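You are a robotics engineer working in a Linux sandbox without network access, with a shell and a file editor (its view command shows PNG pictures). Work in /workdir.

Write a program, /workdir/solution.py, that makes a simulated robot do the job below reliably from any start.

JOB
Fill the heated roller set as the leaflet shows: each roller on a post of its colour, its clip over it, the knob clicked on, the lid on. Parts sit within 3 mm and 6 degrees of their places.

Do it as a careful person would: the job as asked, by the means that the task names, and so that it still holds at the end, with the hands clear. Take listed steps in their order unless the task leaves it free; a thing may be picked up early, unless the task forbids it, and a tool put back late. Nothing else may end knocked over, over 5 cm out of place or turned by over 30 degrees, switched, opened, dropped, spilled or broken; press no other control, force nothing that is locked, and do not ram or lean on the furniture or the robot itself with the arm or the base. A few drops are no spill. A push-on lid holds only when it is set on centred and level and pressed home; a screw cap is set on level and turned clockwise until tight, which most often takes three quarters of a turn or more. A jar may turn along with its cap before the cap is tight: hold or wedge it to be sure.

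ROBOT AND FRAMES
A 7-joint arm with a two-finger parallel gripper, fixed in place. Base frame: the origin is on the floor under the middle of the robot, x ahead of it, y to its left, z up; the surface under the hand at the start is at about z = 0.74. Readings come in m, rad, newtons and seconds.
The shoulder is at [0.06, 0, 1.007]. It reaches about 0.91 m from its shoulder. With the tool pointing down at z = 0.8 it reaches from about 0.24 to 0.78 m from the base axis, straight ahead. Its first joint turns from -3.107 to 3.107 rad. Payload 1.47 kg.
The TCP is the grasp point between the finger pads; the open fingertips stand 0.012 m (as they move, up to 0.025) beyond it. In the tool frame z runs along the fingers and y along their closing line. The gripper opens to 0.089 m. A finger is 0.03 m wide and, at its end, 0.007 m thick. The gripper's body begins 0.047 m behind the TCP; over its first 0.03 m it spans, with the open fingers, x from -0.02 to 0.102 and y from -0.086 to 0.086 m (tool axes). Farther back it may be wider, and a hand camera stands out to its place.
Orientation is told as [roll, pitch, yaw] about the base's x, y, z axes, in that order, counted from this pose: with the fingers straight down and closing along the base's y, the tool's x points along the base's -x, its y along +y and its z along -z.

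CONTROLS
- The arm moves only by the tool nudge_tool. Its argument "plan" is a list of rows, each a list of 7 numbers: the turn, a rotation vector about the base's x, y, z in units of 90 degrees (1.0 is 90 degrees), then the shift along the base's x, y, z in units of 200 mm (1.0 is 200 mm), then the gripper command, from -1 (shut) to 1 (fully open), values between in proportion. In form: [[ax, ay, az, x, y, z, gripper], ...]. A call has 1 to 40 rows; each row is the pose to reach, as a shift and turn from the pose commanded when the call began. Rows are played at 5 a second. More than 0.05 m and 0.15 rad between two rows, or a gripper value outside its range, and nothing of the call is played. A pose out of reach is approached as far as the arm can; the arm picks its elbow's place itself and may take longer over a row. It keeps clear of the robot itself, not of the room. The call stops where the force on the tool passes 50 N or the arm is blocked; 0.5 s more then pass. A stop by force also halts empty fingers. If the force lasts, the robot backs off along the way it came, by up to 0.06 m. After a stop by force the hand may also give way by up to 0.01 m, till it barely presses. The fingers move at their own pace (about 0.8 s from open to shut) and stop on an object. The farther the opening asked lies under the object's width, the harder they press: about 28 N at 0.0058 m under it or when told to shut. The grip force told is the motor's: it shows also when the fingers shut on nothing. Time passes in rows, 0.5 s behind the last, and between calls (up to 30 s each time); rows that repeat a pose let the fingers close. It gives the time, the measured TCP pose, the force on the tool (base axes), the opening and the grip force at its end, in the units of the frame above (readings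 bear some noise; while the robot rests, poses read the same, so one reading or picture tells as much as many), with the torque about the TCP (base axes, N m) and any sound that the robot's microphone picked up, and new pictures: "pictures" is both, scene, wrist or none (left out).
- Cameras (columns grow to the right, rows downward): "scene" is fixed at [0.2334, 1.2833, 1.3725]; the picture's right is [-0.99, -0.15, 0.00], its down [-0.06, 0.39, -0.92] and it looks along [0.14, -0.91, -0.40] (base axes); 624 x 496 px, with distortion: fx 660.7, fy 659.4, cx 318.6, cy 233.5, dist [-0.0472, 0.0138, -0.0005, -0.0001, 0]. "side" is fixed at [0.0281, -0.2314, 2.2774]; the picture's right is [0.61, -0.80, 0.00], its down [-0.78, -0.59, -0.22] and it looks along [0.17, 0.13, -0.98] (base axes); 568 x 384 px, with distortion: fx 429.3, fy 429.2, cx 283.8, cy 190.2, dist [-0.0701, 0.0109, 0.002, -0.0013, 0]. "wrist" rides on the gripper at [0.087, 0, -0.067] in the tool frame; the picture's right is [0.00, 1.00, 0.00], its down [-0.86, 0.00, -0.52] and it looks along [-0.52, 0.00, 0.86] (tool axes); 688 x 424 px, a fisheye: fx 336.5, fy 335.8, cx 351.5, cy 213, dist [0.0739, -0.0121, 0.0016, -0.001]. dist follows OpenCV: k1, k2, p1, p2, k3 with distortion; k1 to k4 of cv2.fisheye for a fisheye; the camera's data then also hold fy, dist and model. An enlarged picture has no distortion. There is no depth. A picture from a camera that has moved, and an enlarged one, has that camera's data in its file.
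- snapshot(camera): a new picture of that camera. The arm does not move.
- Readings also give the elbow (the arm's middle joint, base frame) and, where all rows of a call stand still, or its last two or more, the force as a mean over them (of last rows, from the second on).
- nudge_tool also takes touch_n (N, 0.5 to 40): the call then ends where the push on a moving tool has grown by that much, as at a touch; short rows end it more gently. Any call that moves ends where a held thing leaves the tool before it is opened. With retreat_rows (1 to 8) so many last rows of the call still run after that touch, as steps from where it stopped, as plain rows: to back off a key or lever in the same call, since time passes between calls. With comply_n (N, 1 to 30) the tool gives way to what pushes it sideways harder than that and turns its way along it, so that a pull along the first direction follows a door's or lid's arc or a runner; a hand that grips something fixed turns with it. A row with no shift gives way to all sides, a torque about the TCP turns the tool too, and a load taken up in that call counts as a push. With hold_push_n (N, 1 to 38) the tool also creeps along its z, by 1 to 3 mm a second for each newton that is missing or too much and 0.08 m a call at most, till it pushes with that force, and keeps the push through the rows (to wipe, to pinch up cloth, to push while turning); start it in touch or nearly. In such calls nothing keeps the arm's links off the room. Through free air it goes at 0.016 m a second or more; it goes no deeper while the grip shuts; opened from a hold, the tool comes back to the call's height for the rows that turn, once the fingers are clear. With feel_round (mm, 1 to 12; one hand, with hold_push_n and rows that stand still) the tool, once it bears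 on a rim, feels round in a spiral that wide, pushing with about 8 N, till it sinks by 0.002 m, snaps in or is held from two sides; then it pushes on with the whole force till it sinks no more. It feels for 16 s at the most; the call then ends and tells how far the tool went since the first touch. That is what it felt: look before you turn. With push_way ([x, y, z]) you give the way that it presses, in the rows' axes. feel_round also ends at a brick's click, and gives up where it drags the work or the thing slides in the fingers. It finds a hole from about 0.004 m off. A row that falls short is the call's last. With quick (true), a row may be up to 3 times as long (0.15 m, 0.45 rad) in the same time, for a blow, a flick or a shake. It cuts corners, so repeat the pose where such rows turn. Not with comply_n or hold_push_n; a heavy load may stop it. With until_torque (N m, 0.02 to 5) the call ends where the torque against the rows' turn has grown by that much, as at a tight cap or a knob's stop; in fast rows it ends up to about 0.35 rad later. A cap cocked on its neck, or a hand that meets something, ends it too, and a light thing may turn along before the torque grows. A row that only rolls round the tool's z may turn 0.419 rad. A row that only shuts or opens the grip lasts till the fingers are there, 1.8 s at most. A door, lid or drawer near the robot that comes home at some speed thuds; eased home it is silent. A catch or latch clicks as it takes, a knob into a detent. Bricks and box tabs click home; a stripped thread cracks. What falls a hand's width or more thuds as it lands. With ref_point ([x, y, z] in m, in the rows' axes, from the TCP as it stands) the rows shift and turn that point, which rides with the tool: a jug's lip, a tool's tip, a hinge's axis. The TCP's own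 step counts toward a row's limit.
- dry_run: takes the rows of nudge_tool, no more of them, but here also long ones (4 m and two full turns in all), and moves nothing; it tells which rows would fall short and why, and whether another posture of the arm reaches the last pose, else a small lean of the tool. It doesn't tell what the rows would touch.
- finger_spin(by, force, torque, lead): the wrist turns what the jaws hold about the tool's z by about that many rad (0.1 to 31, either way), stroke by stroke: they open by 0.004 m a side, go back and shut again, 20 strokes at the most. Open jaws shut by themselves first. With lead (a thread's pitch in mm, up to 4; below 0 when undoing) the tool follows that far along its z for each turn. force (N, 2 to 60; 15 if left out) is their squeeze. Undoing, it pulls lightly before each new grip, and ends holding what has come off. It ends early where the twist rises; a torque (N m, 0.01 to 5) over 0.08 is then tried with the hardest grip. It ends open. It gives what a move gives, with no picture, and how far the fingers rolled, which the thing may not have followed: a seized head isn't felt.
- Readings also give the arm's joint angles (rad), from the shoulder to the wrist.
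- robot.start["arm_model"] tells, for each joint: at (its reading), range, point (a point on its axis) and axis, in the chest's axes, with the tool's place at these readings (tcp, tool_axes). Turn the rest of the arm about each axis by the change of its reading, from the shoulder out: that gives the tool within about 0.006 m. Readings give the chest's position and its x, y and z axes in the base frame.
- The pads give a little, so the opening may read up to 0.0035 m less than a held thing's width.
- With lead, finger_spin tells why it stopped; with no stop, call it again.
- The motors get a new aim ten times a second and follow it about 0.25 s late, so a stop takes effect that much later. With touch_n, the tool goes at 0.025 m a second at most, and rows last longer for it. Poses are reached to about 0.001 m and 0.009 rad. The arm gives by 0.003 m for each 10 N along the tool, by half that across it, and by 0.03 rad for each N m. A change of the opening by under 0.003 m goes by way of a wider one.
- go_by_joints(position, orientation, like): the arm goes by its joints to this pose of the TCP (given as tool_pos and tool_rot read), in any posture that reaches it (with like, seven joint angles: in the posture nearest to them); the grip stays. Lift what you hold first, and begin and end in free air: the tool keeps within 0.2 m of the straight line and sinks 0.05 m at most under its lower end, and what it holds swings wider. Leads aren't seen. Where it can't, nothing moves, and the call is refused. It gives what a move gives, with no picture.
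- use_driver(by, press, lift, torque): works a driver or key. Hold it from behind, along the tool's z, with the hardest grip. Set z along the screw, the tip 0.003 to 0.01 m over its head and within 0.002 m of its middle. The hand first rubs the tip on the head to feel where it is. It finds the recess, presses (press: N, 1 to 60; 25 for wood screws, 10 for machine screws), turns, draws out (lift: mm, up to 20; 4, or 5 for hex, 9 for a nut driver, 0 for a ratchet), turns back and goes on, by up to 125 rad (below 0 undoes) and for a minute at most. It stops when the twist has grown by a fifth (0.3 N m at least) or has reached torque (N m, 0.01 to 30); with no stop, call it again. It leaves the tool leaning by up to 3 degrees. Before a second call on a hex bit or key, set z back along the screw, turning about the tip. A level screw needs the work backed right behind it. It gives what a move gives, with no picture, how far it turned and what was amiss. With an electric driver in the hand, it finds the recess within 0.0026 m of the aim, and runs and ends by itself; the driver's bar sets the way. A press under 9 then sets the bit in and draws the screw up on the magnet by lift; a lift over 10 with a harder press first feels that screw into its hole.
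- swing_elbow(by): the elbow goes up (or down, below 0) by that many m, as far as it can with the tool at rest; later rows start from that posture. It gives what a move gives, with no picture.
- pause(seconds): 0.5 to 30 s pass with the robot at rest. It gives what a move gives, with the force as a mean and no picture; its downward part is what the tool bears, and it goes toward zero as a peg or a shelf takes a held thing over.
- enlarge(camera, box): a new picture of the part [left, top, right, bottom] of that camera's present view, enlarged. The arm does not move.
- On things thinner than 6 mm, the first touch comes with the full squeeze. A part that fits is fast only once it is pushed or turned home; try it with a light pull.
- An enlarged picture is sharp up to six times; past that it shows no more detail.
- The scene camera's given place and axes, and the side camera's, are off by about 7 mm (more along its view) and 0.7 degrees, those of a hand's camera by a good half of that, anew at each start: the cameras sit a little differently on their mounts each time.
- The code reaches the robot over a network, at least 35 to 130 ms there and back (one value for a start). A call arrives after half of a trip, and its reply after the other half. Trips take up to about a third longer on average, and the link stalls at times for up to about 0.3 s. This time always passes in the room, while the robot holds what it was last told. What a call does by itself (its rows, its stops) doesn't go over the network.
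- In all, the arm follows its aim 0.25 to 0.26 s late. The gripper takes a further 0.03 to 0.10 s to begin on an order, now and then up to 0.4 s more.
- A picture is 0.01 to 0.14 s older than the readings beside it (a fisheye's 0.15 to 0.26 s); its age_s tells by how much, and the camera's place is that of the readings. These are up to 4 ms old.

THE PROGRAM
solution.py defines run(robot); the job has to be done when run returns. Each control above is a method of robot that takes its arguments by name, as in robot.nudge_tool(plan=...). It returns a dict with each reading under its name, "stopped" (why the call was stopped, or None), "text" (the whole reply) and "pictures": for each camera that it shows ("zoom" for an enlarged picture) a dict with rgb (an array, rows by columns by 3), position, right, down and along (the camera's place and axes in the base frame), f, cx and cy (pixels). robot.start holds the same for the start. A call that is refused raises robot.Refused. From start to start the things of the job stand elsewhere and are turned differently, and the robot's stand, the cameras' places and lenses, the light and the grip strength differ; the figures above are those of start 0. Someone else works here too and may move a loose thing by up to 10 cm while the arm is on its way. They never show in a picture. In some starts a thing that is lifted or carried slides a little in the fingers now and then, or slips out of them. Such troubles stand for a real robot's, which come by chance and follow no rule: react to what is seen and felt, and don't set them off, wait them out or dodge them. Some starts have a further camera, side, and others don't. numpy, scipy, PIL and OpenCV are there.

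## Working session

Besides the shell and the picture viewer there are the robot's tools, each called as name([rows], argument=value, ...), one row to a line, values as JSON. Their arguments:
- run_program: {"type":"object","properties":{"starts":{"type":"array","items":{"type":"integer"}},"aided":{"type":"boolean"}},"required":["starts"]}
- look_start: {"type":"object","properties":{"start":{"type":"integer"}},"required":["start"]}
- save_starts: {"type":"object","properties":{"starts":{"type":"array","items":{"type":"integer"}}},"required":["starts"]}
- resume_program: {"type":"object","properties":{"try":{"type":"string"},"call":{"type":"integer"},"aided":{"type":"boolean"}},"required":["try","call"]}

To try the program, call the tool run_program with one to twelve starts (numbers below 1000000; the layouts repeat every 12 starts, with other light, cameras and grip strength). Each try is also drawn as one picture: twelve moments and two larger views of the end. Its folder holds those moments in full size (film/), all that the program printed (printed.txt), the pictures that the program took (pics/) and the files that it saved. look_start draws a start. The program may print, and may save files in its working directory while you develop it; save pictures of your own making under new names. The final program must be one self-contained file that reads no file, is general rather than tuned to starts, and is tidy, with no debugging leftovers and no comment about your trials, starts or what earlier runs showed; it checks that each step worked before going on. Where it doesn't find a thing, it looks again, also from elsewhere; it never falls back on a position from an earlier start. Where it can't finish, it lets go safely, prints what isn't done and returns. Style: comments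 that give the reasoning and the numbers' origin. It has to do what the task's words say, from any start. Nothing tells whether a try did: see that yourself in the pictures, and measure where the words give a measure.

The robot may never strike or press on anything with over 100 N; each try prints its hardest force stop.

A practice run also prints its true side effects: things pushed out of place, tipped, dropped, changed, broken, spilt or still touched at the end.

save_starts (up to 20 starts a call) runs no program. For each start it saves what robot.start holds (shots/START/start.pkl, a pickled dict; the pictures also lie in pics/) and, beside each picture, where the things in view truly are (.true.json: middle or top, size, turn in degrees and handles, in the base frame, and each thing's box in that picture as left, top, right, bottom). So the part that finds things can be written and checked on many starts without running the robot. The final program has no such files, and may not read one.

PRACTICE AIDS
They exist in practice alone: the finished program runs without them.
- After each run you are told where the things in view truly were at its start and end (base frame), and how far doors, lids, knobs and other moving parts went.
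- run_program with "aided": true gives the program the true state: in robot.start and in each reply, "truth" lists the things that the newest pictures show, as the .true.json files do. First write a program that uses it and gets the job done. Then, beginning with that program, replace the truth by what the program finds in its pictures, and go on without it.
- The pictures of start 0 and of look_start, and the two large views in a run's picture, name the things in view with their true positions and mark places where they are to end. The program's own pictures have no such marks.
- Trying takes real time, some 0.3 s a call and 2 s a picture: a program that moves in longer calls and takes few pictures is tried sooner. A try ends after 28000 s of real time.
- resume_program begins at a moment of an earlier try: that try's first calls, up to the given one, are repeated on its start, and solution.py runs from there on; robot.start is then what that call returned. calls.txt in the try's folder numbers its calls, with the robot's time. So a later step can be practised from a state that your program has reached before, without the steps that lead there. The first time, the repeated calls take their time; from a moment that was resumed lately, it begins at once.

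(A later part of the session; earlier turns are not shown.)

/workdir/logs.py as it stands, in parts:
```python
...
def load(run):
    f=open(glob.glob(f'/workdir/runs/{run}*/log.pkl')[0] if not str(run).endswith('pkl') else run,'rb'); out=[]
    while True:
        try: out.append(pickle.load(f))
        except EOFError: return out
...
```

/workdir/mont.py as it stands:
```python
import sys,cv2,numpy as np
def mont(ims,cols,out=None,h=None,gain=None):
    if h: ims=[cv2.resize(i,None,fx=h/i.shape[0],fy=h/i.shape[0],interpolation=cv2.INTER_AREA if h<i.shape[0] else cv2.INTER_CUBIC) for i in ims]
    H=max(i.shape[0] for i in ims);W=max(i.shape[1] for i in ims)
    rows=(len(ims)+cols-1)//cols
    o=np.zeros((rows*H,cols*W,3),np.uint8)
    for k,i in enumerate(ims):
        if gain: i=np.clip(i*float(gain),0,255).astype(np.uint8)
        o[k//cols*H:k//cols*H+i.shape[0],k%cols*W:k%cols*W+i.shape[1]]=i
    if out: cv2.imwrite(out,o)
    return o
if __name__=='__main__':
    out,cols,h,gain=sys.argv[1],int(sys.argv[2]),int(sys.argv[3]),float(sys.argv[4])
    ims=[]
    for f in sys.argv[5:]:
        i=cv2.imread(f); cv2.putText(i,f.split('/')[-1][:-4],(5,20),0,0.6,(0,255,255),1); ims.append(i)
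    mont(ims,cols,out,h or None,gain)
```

View /workdir/v/a.png

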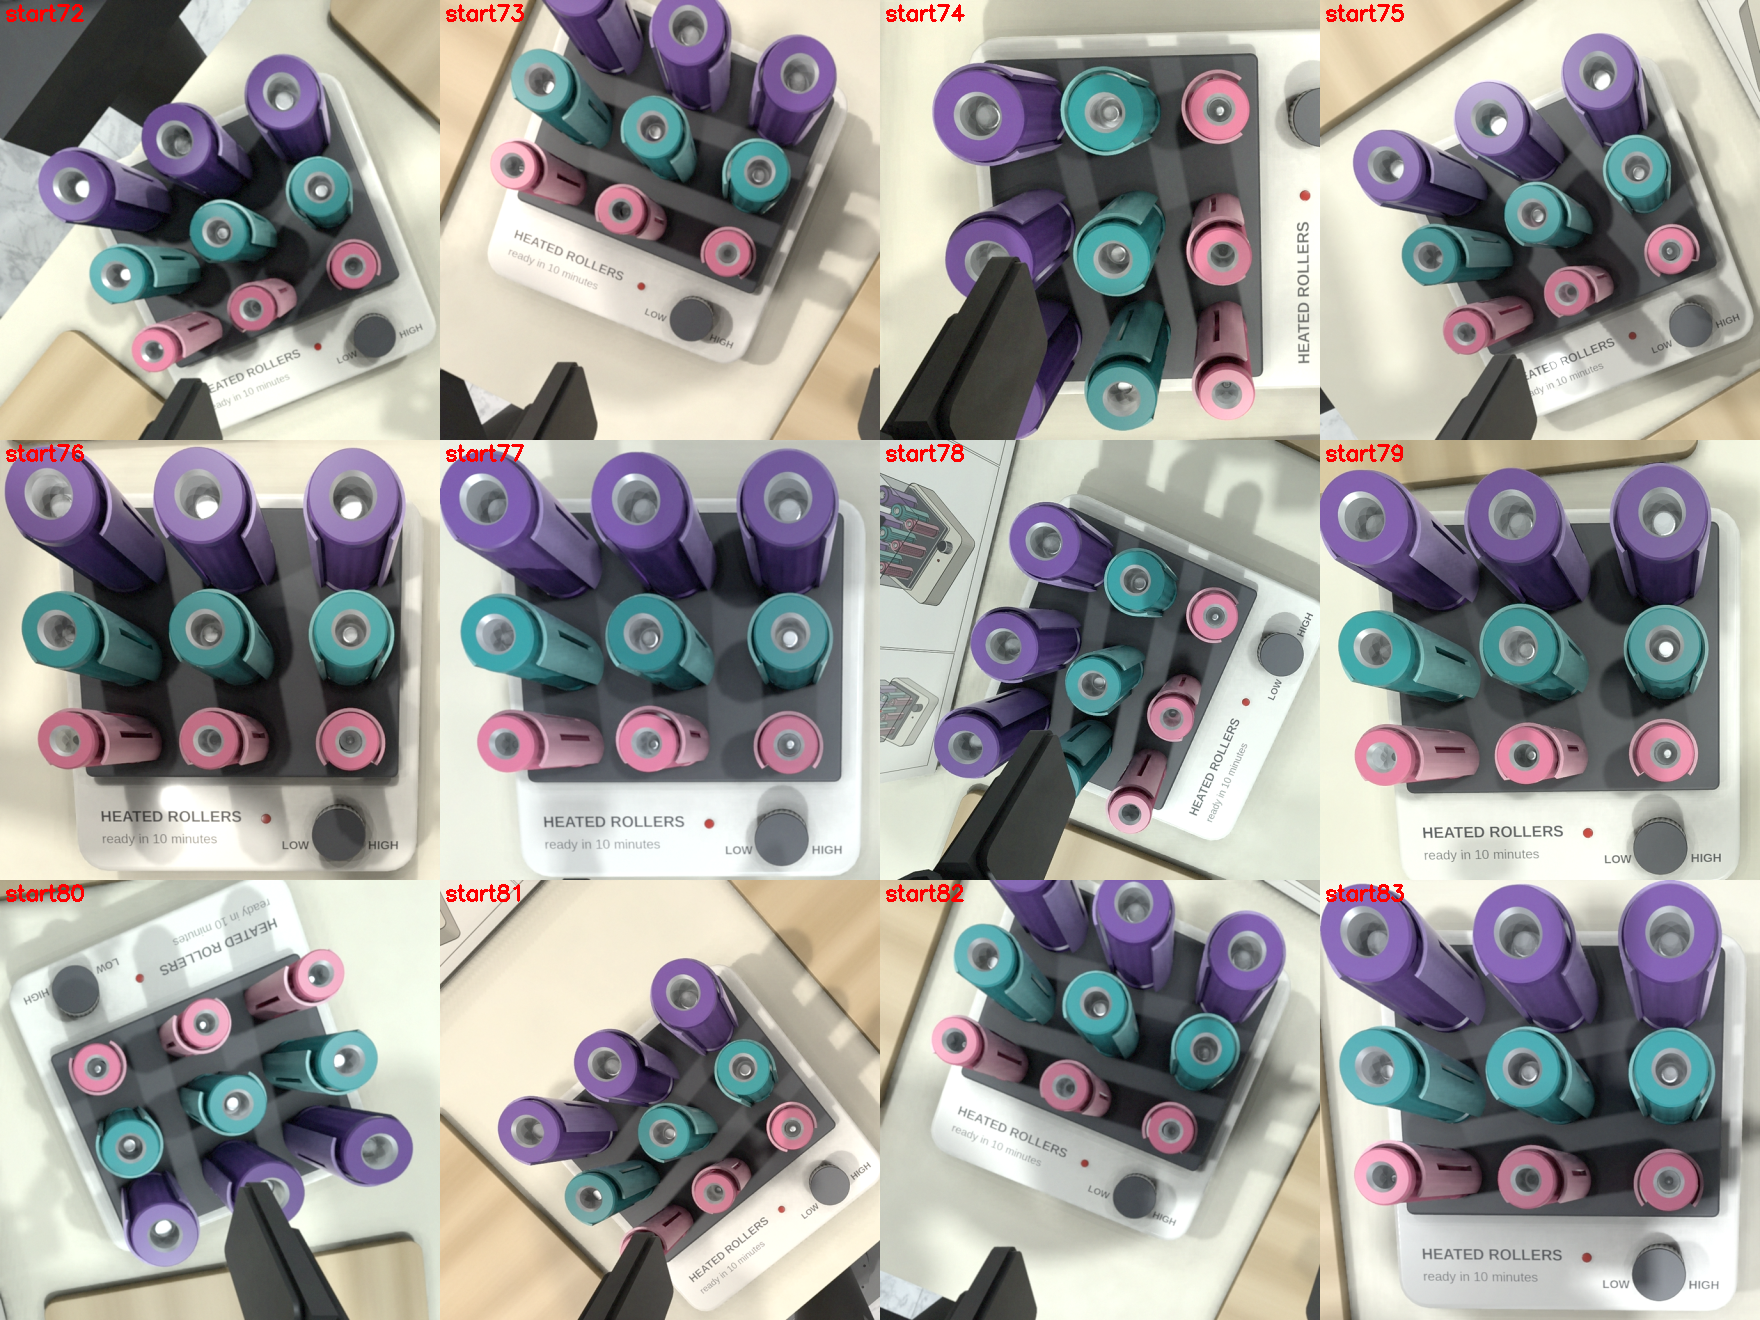

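```bash
cd /workdir && cat > u51.py <<'E'
import sys,glob,cv2,json,re,numpy as np
from mont import mont
ims=[]
for d in sorted(sum((glob.glob(f'runs/{n}_*') for n in sys.argv[1:]),[])):
    F=sorted(glob.glob(d+'/pics/*.json'),key=lambda f:int(f.split('/')[-1].split('_')[0]))
    P=[(f,json.load(open(f))) for f in F if 'zoom' in f or 'wrist' in f]
    s=''.join('z' if 'zoom' in f else 'r' if abs(p['position'][2]-1.14)<0.003 else 'w' for f,p in P)
    C=[l.split() for l in open(d+'/calls.txt')]; shots=[i for i,c in enumerate(C) if c[3] in('snapshot','enlarge')]
    for m in re.finditer('r{3,4}',s):
        k=m.start(); a,b=shots[k-2],shots[k-1]
        print(d[-7:],P[k][0].split('/')[-1][:-11],len(shots),len(P)-1,' '.join(f'{C[i][3][:2]}{float(C[i][1])-float(C[i-1][1]):.1f}' for i in range(a,b+1)))
        for j,w in((k-1,260),(k+1,422)):
            im=cv2.imread(P[j][0][:-4]+'png'); im=np.clip(255*(im/np.percentile(im,98))**0.8,0,255).astype(np.uint8); im=cv2.resize(im,(w,260),interpolation=cv2.INTER_AREA)
            cv2.putText(im,d[-2:]+' '+P[j][0].split('/')[-1][:-5],(5,20),0,0.6,(0,0,255),2); ims.append(im)
mont([np.hstack(ims[i:i+2]) for i in range(0,len(ims),2)],3,'v/a.png')
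E
python u51.py 043 044
```

```text
start72 081 155 155 en0.1 nu1.2 nu1.3 go2.2 pa1.4 sn0.1
start73 290 176 176 en0.1 nu2.3 nu1.2 nu2.0 nu1.2 nu1.4 go1.5 pa1.4 sn0.0
start73 490 176 176 en0.1 go2.9 pa1.4 sn0.0
start73 542 176 176 en0.1 go2.3 go2.0 pa1.4 sn0.0
start74 291 167 167 en0.1 nu1.6 nu1.4 go2.0 pa1.4 sn0.1
start77 129 147 147 en0.1 go3.4 nu4.1 pa1.5 nu1.0 nu3.8 pa1.5 sn0.1
start80 174 150 150 en0.1 nu1.3 nu1.2 go2.3 pa1.4 sn0.1
start81 227 230 230 en0.1 nu4.4 nu1.5 nu1.4 nu1.5 go4.1 pa1.4 sn0.1
start81 630 230 230 en0.2 go2.3 pa1.5 sn0.1
start81 754 230 230 en0.1 nu2.1 nu1.3 nu1.6 nu1.2 nu1.5 go2.9 pa1.4 sn0.1
start81 815 230 230 en0.2 nu2.9 nu1.2 nu1.6 go1.2 nu1.2 nu1.5 go2.4 pa1.4 sn0.2
```

View /workdir/v/a.png

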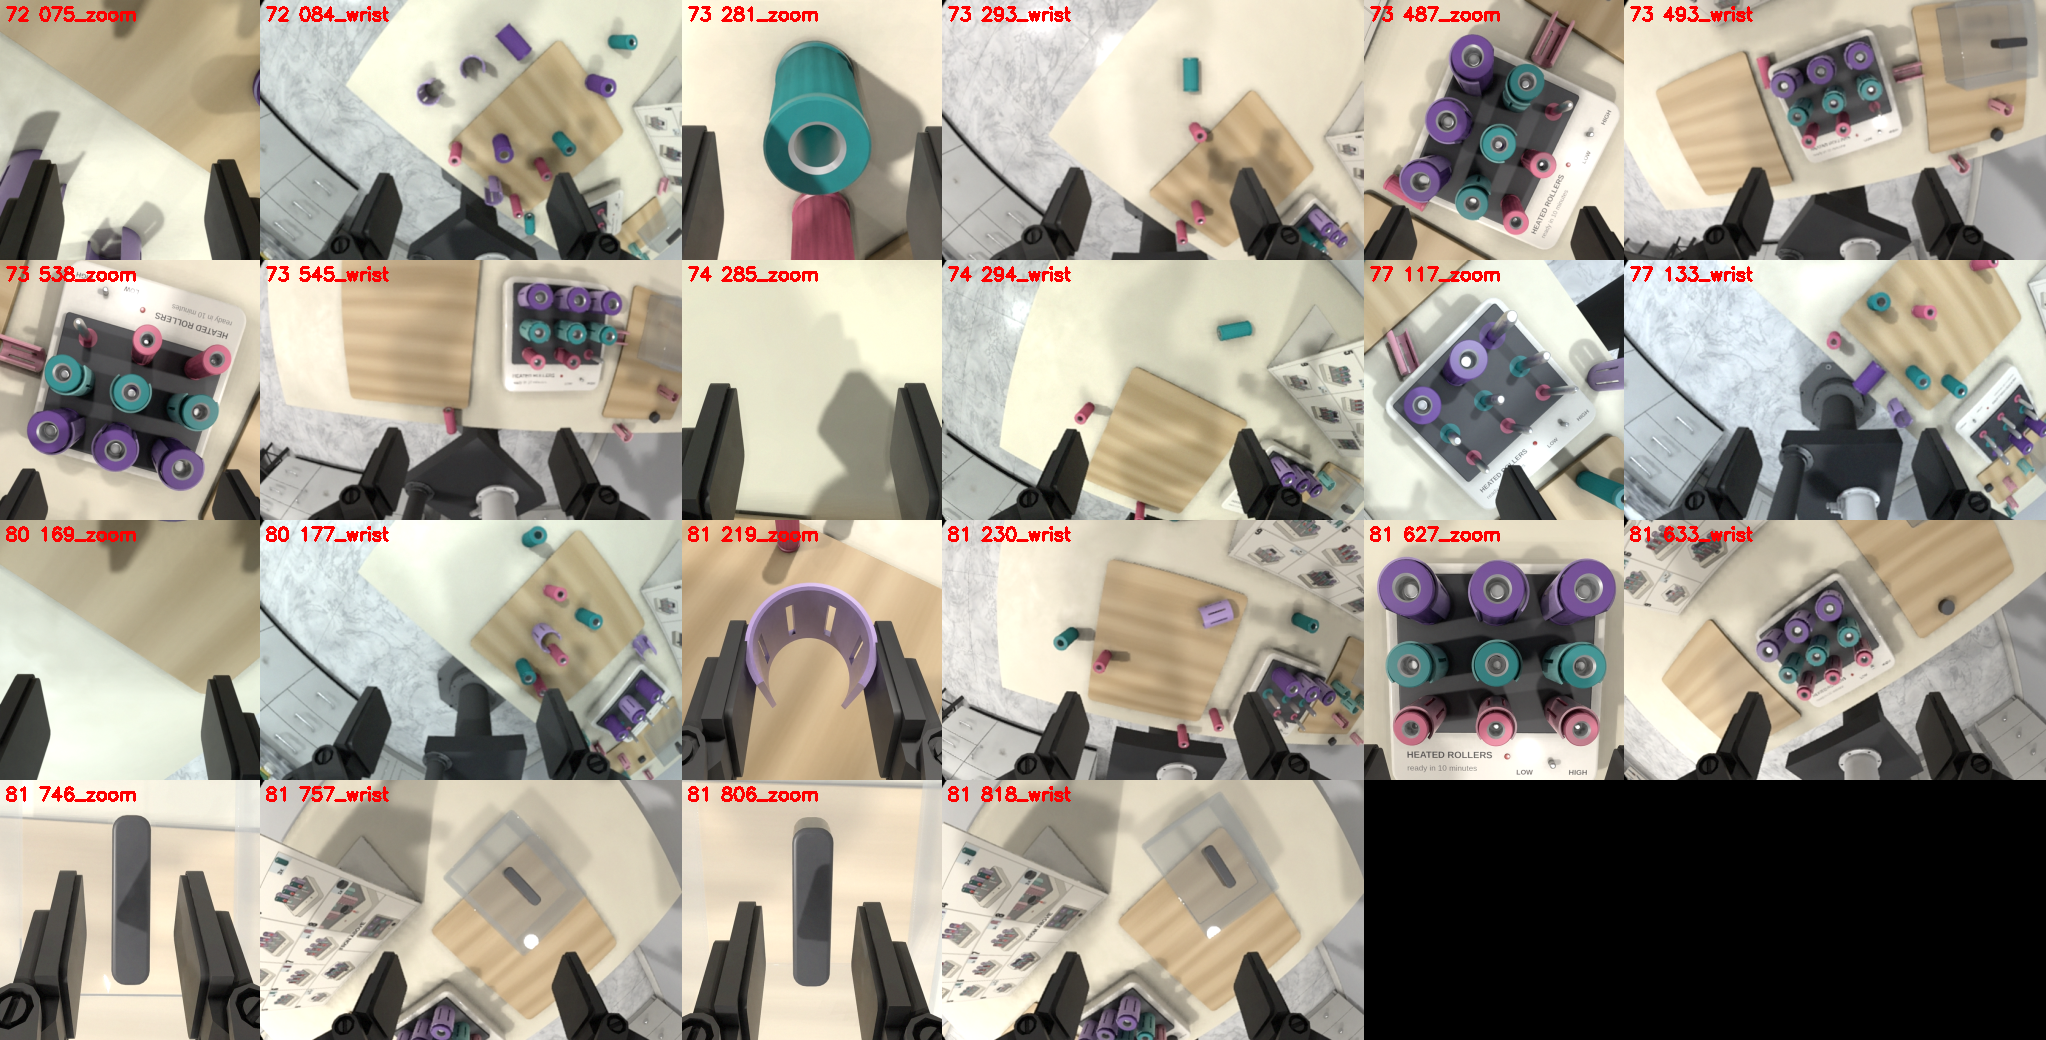

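```bash
cd /workdir && cmp solution.py final_v2.py && echo same
awk '{printf "%s:%s%.1f ", $1, substr($4,1,2), $2-p; p=$2}' runs/044_start81/calls.txt | tr ' ' '\n' | sed -n '545,612p' | tr '\n' ' '; d=runs/044_start81/pics; python mont.py v/b.png 6 250 1.3 $(ls $d/*zoom.png | awk -F'[/_]' '$5>=575 && $5<=640')
```

```text
same
545:en0.2 546:go1.4 547:pa1.4 548:en0.1 549:en0.2 550:go1.3 551:pa1.4 552:en0.1 553:en0.2 554:go1.9 555:pa1.5 556:en0.1 557:go3.1 558:go3.0 559:pa1.4 560:en0.2 561:go3.5 562:pa1.4 563:en0.2 564:go2.5 565:pa1.4 566:nu5.2 567:pa1.4 568:en0.1 569:nu1.8 570:nu2.0 571:nu1.7 572:go2.2 573:nu1.2 574:nu1.5 575:go1.2 576:pa1.4 577:en0.2 578:go2.3 579:pa1.5 580:sn0.1 581:go2.0 582:pa1.4 583:sn0.1 584:go2.0 585:pa1.5 586:sn0.1 587:go1.3 588:pa1.4 589:sn0.1 590:go4.8 591:pa1.4 592:en0.2 593:en0.1 594:go1.5 595:pa1.4 596:en0.2 597:en0.1 598:go1.5 599:pa1.4 600:en0.2 601:en0.1 602:go1.6 603:pa1.4 604:en0.2 605:en0.1 606:go1.4 607:pa1.4 608:en0.2 609:en0.1 610:go1.4 611:pa1.4 612:en0.2 
```

View /workdir/v/b.png

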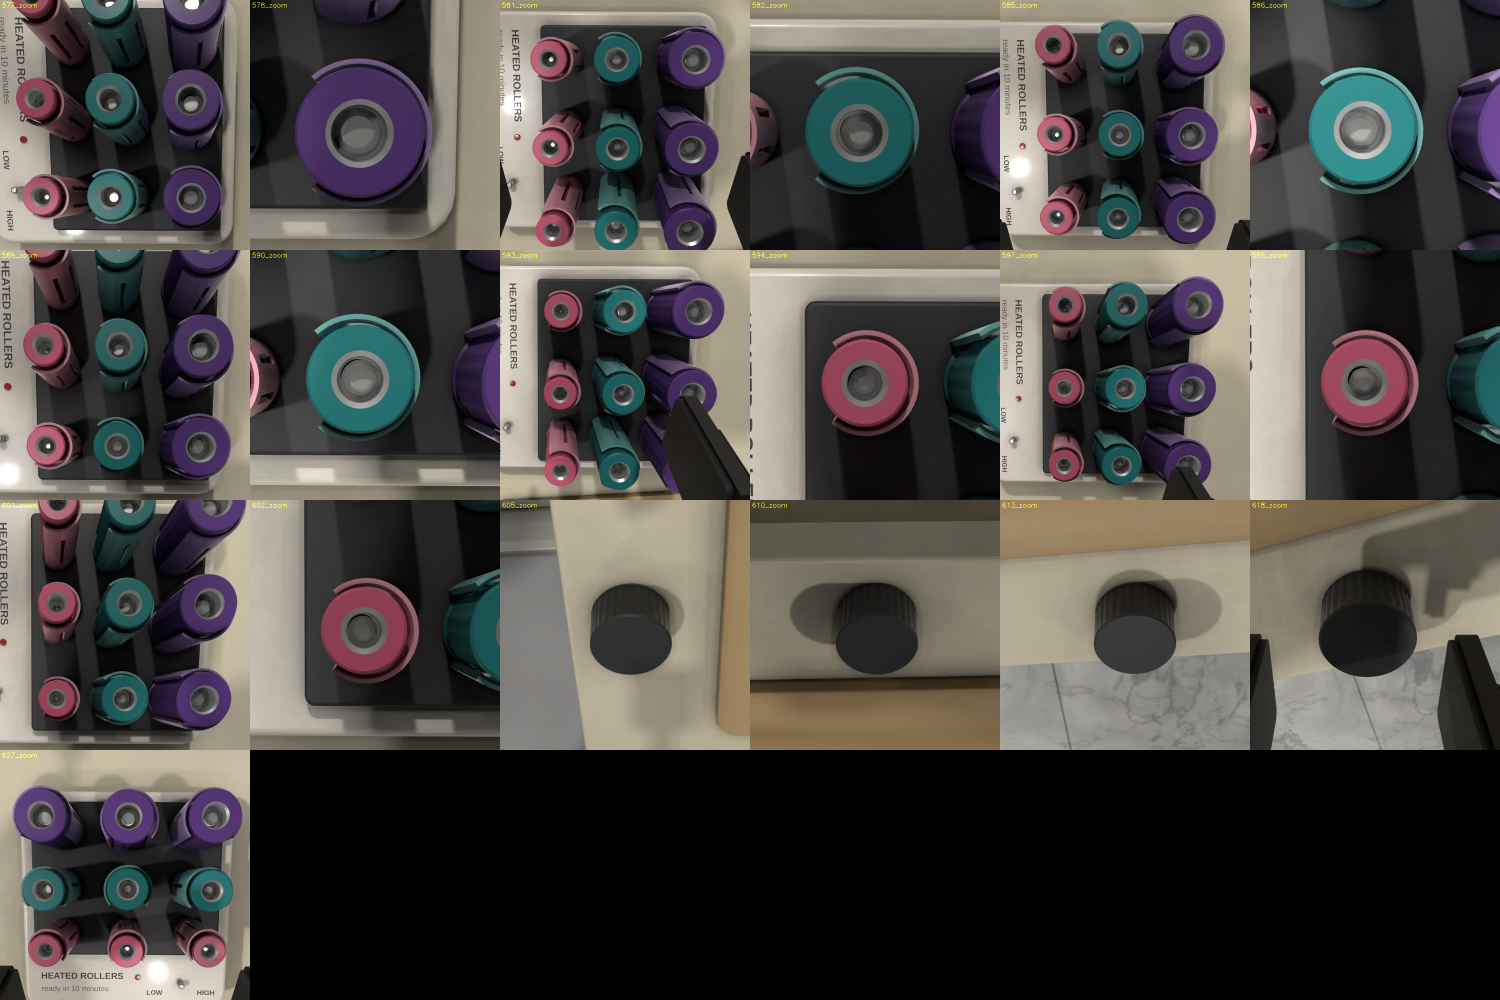

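run_program(starts=[84,85,86,87,88,89])

```text
start 84: the program ran to its end; ended at 890 s after 582 calls; force stops 0; side effects: none; picture: runs/045_start84/film.png
truly, at the start (base frame, m): roller heater middle [0.393, -0.057, 0.79], turned 65.0 degrees; small heated roller middle [0.314, 0.38, 0.779], turned -59.0 degrees; small roller clip middle [0.251, -0.304, 0.768], turned 120.0 degrees; small heated roller middle [0.413, 0.221, 0.779], turned -169.0 degrees; small roller clip middle [0.368, -0.4, 0.776], turned -20.0 degrees; small heated roller middle [0.306, 0.184, 0.779], turned 97.0 degrees; small roller clip middle [0.647, -0.186, 0.752], turned -30.0 degrees; medium heated roller middle [0.71, 0.309, 0.771], turned -179.0 degrees; medium roller clip middle [0.447, -0.399, 0.776], turned -48.0 degrees; medium heated roller middle [0.274, 0.079, 0.754], turned -35.0 degrees; medium roller clip middle [0.457, -0.594, 0.768], turned -84.0 degrees; medium heated roller middle [0.482, 0.237, 0.779], turned 17.0 degrees; medium roller clip middle [0.346, -0.53, 0.768], turned -176.0 degrees; large heated roller middle [0.613, 0.28, 0.779], turned 70.0 degrees; large roller clip middle [0.458, 0.475, 0.768], turned -28.0 degrees; large heated roller middle [0.541, 0.451, 0.757], turned 179.0 degrees
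truly, at the end (base frame, m): roller heater middle [0.393, -0.057, 0.79], turned 65.0 degrees; small heated roller middle [0.394, -0.123, 0.819], turned 156.0 degrees; small roller clip middle [0.392, -0.121, 0.816], turned 65.0 degrees; small heated roller middle [0.419, -0.069, 0.819], turned 166.0 degrees; small roller clip middle [0.418, -0.068, 0.816], turned 63.0 degrees; small heated roller middle [0.443, -0.014, 0.819], turned 76.0 degrees; small roller clip middle [0.441, -0.013, 0.816], turned -115.0 degrees; medium heated roller middle [0.403, 0.005, 0.819], turned -124.0 degrees; medium roller clip middle [0.376, -0.048, 0.816], turned 65.0 degrees; medium heated roller middle [0.353, -0.104, 0.819], turned 75.0 degrees; medium roller clip middle [0.401, 0.006, 0.816], turned 66.0 degrees; medium heated roller middle [0.378, -0.05, 0.819], turned 14.0 degrees; medium roller clip middle [0.351, -0.103, 0.816], turned 66.0 degrees; large heated roller middle [0.357, 0.026, 0.819], turned 5.0 degrees; large roller clip middle [0.303, -0.081, 0.816], turned 65.0 degrees; large heated roller middle [0.306, -0.083, 0.819], turned 141.0 degrees
All done.

start 85: the program ran to its end; ended at 1054 s after 660 calls; force stops 0; side effects: none; picture: runs/045_start85/film.png
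truly, at the start (base frame, m): roller heater middle [0.432, 0.305, 0.79], turned -38.0 degrees; small heated roller middle [0.106, 0.636, 0.771], turned 128.0 degrees; small roller clip middle [0.615, 0.002, 0.776], turned 124.0 degrees; small heated roller middle [0.11, 0.454, 0.779], turned 24.0 degrees; small roller clip middle [0.549, 0.218, 0.752], turned 49.0 degrees; small heated roller middle [0.075, 0.39, 0.771], turned -108.0 degrees; small roller clip middle [0.457, -0.01, 0.768], turned 142.0 degrees; medium heated roller middle [0.229, 0.494, 0.779], turned 129.0 degrees; medium roller clip middle [0.808, -0.029, 0.755], turned -153.0 degrees; medium heated roller middle [-0.022, 0.559, 0.771], turned 84.0 degrees; medium roller clip middle [0.396, 0.078, 0.768], turned 142.0 degrees; medium heated roller middle [0.096, 0.694, 0.771], turned -66.0 degrees; medium roller clip middle [0.686, -0.139, 0.755], turned -83.0 degrees; large heated roller middle [0.345, 0.553, 0.779], turned 42.0 degrees; large roller clip middle [0.227, 0.26, 0.757], turned -132.0 degrees; large heated roller middle [0.244, 0.648, 0.779], turned 174.0 degrees
truly, at the end (base frame, m): roller heater middle [0.432, 0.305, 0.79], turned -38.0 degrees; small heated roller middle [0.462, 0.245, 0.819], turned 60.0 degrees; small roller clip middle [0.369, 0.323, 0.816], turned -38.0 degrees; small heated roller middle [0.415, 0.283, 0.819], turned -38.0 degrees; small roller clip middle [0.463, 0.246, 0.816], turned -42.0 degrees; small heated roller middle [0.368, 0.321, 0.819], turned 170.0 degrees; small roller clip middle [0.417, 0.285, 0.816], turned -39.0 degrees; medium heated roller middle [0.442, 0.319, 0.819], turned 85.0 degrees; medium roller clip middle [0.491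, 0.283, 0.816], turned 144.0 degrees; medium heated roller middle [0.49, 0.281, 0.819], turned 3.0 degrees; medium roller clip middle [0.444, 0.321, 0.816], turned -38.0 degrees; medium heated roller middle [0.396, 0.355, 0.819], turned -47.0 degrees; medium roller clip middle [0.398, 0.358, 0.816], turned 142.0 degrees; large heated roller middle [0.474, 0.358, 0.819], turned 0.0 degrees; large roller clip middle [0.43, 0.399, 0.816], turned 141.0 degrees; large heated roller middle [0.428, 0.396, 0.819], turned 151.0 degrees
All done.

start 86: the program ran to its end; ended at 927 s after 600 calls; force stops 0; side effects: none; picture: runs/045_start86/film.png
truly, at the start (base frame, m): roller heater middle [0.493, -0.049, 0.79], turned -91.0 degrees; small heated roller middle [0.282, 0.228, 0.771], turned -74.0 degrees; small roller clip middle [0.268, -0.335, 0.768], turned -25.0 degrees; small heated roller middle [0.265, 0.016, 0.771], turned 20.0 degrees; small roller clip middle [0.33, -0.444, 0.776], turned -152.0 degrees; small heated roller middle [0.488, 0.445, 0.771], turned -153.0 degrees; small roller clip middle [0.485, -0.56, 0.752], turned 173.0 degrees; medium heated roller middle [0.665, 0.303, 0.754], turned -86.0 degrees; medium roller clip middle [0.303, -0.095, 0.768], turned 56.0 degrees; medium heated roller middle [0.668, 0.235, 0.771], turned -40.0 degrees; medium roller clip middle [0.273, -0.428, 0.768], turned 89.0 degrees; medium heated roller middle [0.587, 0.08, 0.772], turned 141.0 degrees; medium roller clip middle [0.572, -0.233, 0.776], turned -113.0 degrees; large heated roller middle [0.721, 0.309, 0.771], turned 12.0 degrees; large roller clip middle [0.422, 0.084, 0.772], turned 154.0 degrees; large heated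 roller middle [0.305, 0.445, 0.771], turned -93.0 degrees
truly, at the end (base frame, m): roller heater middle [0.493, -0.05, 0.79], turned -91.0 degrees; small heated roller middle [0.465, -0.05, 0.819], turned -80.0 degrees; small roller clip middle [0.466, -0.111, 0.816], turned -91.0 degrees; small heated roller middle [0.464, -0.11, 0.819], turned 131.0 degrees; small roller clip middle [0.467, -0.051, 0.816], turned -91.0 degrees; small heated roller middle [0.466, 0.01, 0.819], turned 132.0 degrees; small roller clip middle [0.467, 0.01, 0.816], turned 89.0 degrees; medium heated roller middle [0.511, 0.01, 0.819], turned 13.0 degrees; medium roller clip middle [0.512, -0.109, 0.816], turned -91.0 degrees; medium heated roller middle [0.509, -0.05, 0.819], turned -115.0 degrees; medium roller clip middle [0.511, -0.05, 0.816], turned -91.0 degrees; medium heated roller middle [0.509, -0.109, 0.819], turned -134.0 degrees; medium roller clip middle [0.515, 0.01, 0.816], turned -91.0 degrees; large heated roller middle [0.56, -0.111, 0.819], turned 34.0 degrees; large roller clip middle [0.564, -0.112, 0.816], turned -90.0 degrees; large heated roller middle [0.562, 0.009, 0.819], turned -110.0 degrees
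All done.

start 87: the program ran to its end; ended at 913 s after 575 calls; force stops 0; side effects: none; picture: runs/045_start87/film.png
truly, at the start (base frame, m): roller heater middle [0.523, 0.347, 0.79], turned 36.0 degrees; small heated roller middle [0.285, 0.644, 0.779], turned -136.0 degrees; small roller clip middle [0.368, 0.215, 0.768], turned -64.0 degrees; small heated roller middle [0.284, 0.259, 0.771], turned -40.0 degrees; small roller clip middle [0.729, -0.075, 0.776], turned -163.0 degrees; small heated roller middle [0.179, 0.757, 0.771], turned 121.0 degrees; small roller clip middle [0.787, -0.085, 0.752], turned -144.0 degrees; medium heated roller middle [0.187, 0.424, 0.779], turned 41.0 degrees; medium roller clip middle [0.622, 0.026, 0.776], turned 149.0 degrees; medium heated roller middle [0.369, 0.706, 0.754], turned -46.0 degrees; medium roller clip middle [0.309, 0.307, 0.768], turned 88.0 degrees; medium heated roller middle [0.033, 0.619, 0.771], turned 175.0 degrees; medium roller clip middle [0.492, 0.158, 0.768], turned 162.0 degrees; large heated roller middle [0.307, 0.414, 0.779], turned 47.0 degrees; large roller clip middle [0.414, 0.629, 0.768], turned -163.0 degrees; large heated roller middle [0.132, 0.532, 0.779], turned 175.0 degrees
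truly, at the end (base frame, m): roller heater middle [0.522, 0.346, 0.79], turned 37.0 degrees; small heated roller middle [0.587, 0.359, 0.819], turned -154.0 degrees; small roller clip middle [0.538, 0.325, 0.816], turned 37.0 degrees; small heated roller middle [0.539, 0.323, 0.819], turned -65.0 degrees; small roller clip middle [0.49, 0.29, 0.816], turned 36.0 degrees; small heated roller middle [0.491, 0.288, 0.819], turned 135.0 degrees; small roller clip middle [0.586, 0.362, 0.816], turned -144.0 degrees; medium heated roller middle [0.512, 0.359, 0.819], turned -25.0 degrees; medium roller clip middle [0.462, 0.326, 0.816], turned 36.0 degrees; medium heated roller middle [0.56, 0.395, 0.819], turned -158.0 degrees; medium roller clip middle [0.511, 0.361, 0.816], turned 36.0 degrees; medium heated roller middle [0.464, 0.324, 0.819], turned 131.0 degrees; medium roller clip middle [0.559, 0.398, 0.816], turned 36.0 degrees; large heated roller middle [0.482, 0.401, 0.819], turned 19.0 degrees; large roller clip middle [0.527, 0.438, 0.816], turned 36.0 degrees; large heated roller middle [0.433, 0.365, 0.819], turned -135.0 degrees
All done.

start 88: the program ran to its end; ended at 865 s after 570 calls; force stops 0; side effects: none; picture: runs/045_start88/film.png
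truly, at the start (base frame, m): roller heater middle [0.521, 0.313, 0.79], turned 42.0 degrees; small heated roller middle [0.389, 0.216, 0.771], turned 132.0 degrees; small roller clip middle [0.91, -0.062, 0.768], turned -117.0 degrees; small heated roller middle [0.211, 0.659, 0.771], turned -110.0 degrees; small roller clip middle [0.827, -0.148, 0.768], turned -63.0 degrees; small heated roller middle [0.267, 0.37, 0.779], turned 164.0 degrees; small roller clip middle [0.619, 0.152, 0.776], turned 150.0 degrees; medium heated roller middle [0.107, 0.583, 0.771], turned 72.0 degrees; medium roller clip middle [0.717, 0.175, 0.776], turned -103.0 degrees; medium heated roller middle [0.548, 0.508, 0.771], turned -145.0 degrees; medium roller clip middle [0.477, 0.143, 0.768], turned 62.0 degrees; medium heated roller middle [0.196, 0.598, 0.779], turned -146.0 degrees; medium roller clip middle [0.67, 0.108, 0.776], turned -164.0 degrees; large heated roller middle [0.276, 0.523, 0.779], turned -72.0 degrees; large roller clip middle [0.476, 0.675, 0.768], turned -106.0 degrees; large heated roller middle [0.368, 0.643, 0.779], turned -78.0 degrees
truly, at the end (base frame, m): roller heater middle [0.521, 0.313, 0.79], turned 42.0 degrees; small heated roller middle [0.539, 0.292, 0.819], turned 110.0 degrees; small roller clip middle [0.494, 0.254, 0.816], turned 42.0 degrees; small heated roller middle [0.585, 0.332, 0.819], turned -154.0 degrees; small roller clip middle [0.584, 0.333, 0.816], turned 41.0 degrees; small heated roller middle [0.495, 0.252, 0.819], turned 151.0 degrees; small roller clip middle [0.537, 0.294, 0.816], turned 43.0 degrees; medium heated roller middle [0.555, 0.366, 0.819], turned 50.0 degrees; medium roller clip middle [0.553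, 0.368, 0.816], turned 42.0 degrees; medium heated roller middle [0.465, 0.285, 0.819], turned -121.0 degrees; medium roller clip middle [0.464, 0.288, 0.816], turned 42.0 degrees; medium heated roller middle [0.51, 0.326, 0.819], turned -158.0 degrees; medium roller clip middle [0.509, 0.328, 0.816], turned 42.0 degrees; large heated roller middle [0.476, 0.364, 0.819], turned 42.0 degrees; large roller clip middle [0.519, 0.407, 0.816], turned 42.0 degrees; large heated roller middle [0.431, 0.323, 0.819], turned -72.0 degrees
All done.

start 89: the program ran to its end; ended at 1000 s after 663 calls; force stops 0; side effects: none; picture: runs/045_start89/film.png
truly, at the start (base frame, m): roller heater middle [0.411, 0.283, 0.79], turned -131.0 degrees; small heated roller middle [0.16, 0.517, 0.779], turned 35.0 degrees; small roller clip middle [0.663, -0.105, 0.776], turned 15.0 degrees; small heated roller middle [0.003, 0.465, 0.771], turned -130.0 degrees; small roller clip middle [0.535, 0.214, 0.752], turned 25.0 degrees; small heated roller middle [0.281, 0.622, 0.779], turned -169.0 degrees; small roller clip middle [0.577, 0.019, 0.776], turned 48.0 degrees; medium heated roller middle [0.078, 0.53, 0.779], turned -3.0 degrees; medium roller clip middle [0.699, -0.177, 0.768], turned -98.0 degrees; medium heated roller middle [0.242, 0.377, 0.779], turned -134.0 degrees; medium roller clip middle [0.661, 0.247, 0.776], turned 22.0 degrees; medium heated roller middle [0.159, 0.396, 0.779], turned -33.0 degrees; medium roller clip middle [0.611, 0.09, 0.776], turned 21.0 degrees; large heated roller middle [0.069, 0.388, 0.757], turned -39.0 degrees; large roller clip middle [0.207, 0.767, 0.768], turned 144.0 degrees; large heated roller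 middle [0.228, 0.496, 0.779], turned 179.0 degrees
truly, at the end (base frame, m): roller heater middle [0.41, 0.282, 0.79], turned -130.0 degrees; small heated roller middle [0.389, 0.3, 0.819], turned 20.0 degrees; small roller clip middle [0.351, 0.251, 0.816], turned 50.0 degrees; small heated roller middle [0.427, 0.346, 0.819], turned -164.0 degrees; small roller clip middle [0.428, 0.345, 0.816], turned 51.0 degrees; small heated roller middle [0.35, 0.253, 0.819], turned -150.0 degrees; small roller clip middle [0.391, 0.299, 0.816], turned -130.0 degrees; medium heated roller middle [0.384, 0.224, 0.819], turned -20.0 degrees; medium roller clip middle [0.424, 0.269, 0.816], turned -130.0 degrees; medium heated roller middle [0.423, 0.271, 0.819], turned -147.0 degrees; medium roller clip middle [0.465, 0.316, 0.816], turned -129.0 degrees; medium heated roller middle [0.462, 0.317, 0.819], turned -45.0 degrees; medium roller clip middle [0.386, 0.222, 0.816], turned -129.0 degrees; large heated roller middle [0.501, 0.285, 0.819], turned -55.0 degrees; large roller clip middle [0.427, 0.19, 0.816], turned -129.0 degrees; large heated roller middle [0.462, 0.239, 0.819], turned 160.0 degrees
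All done.
```

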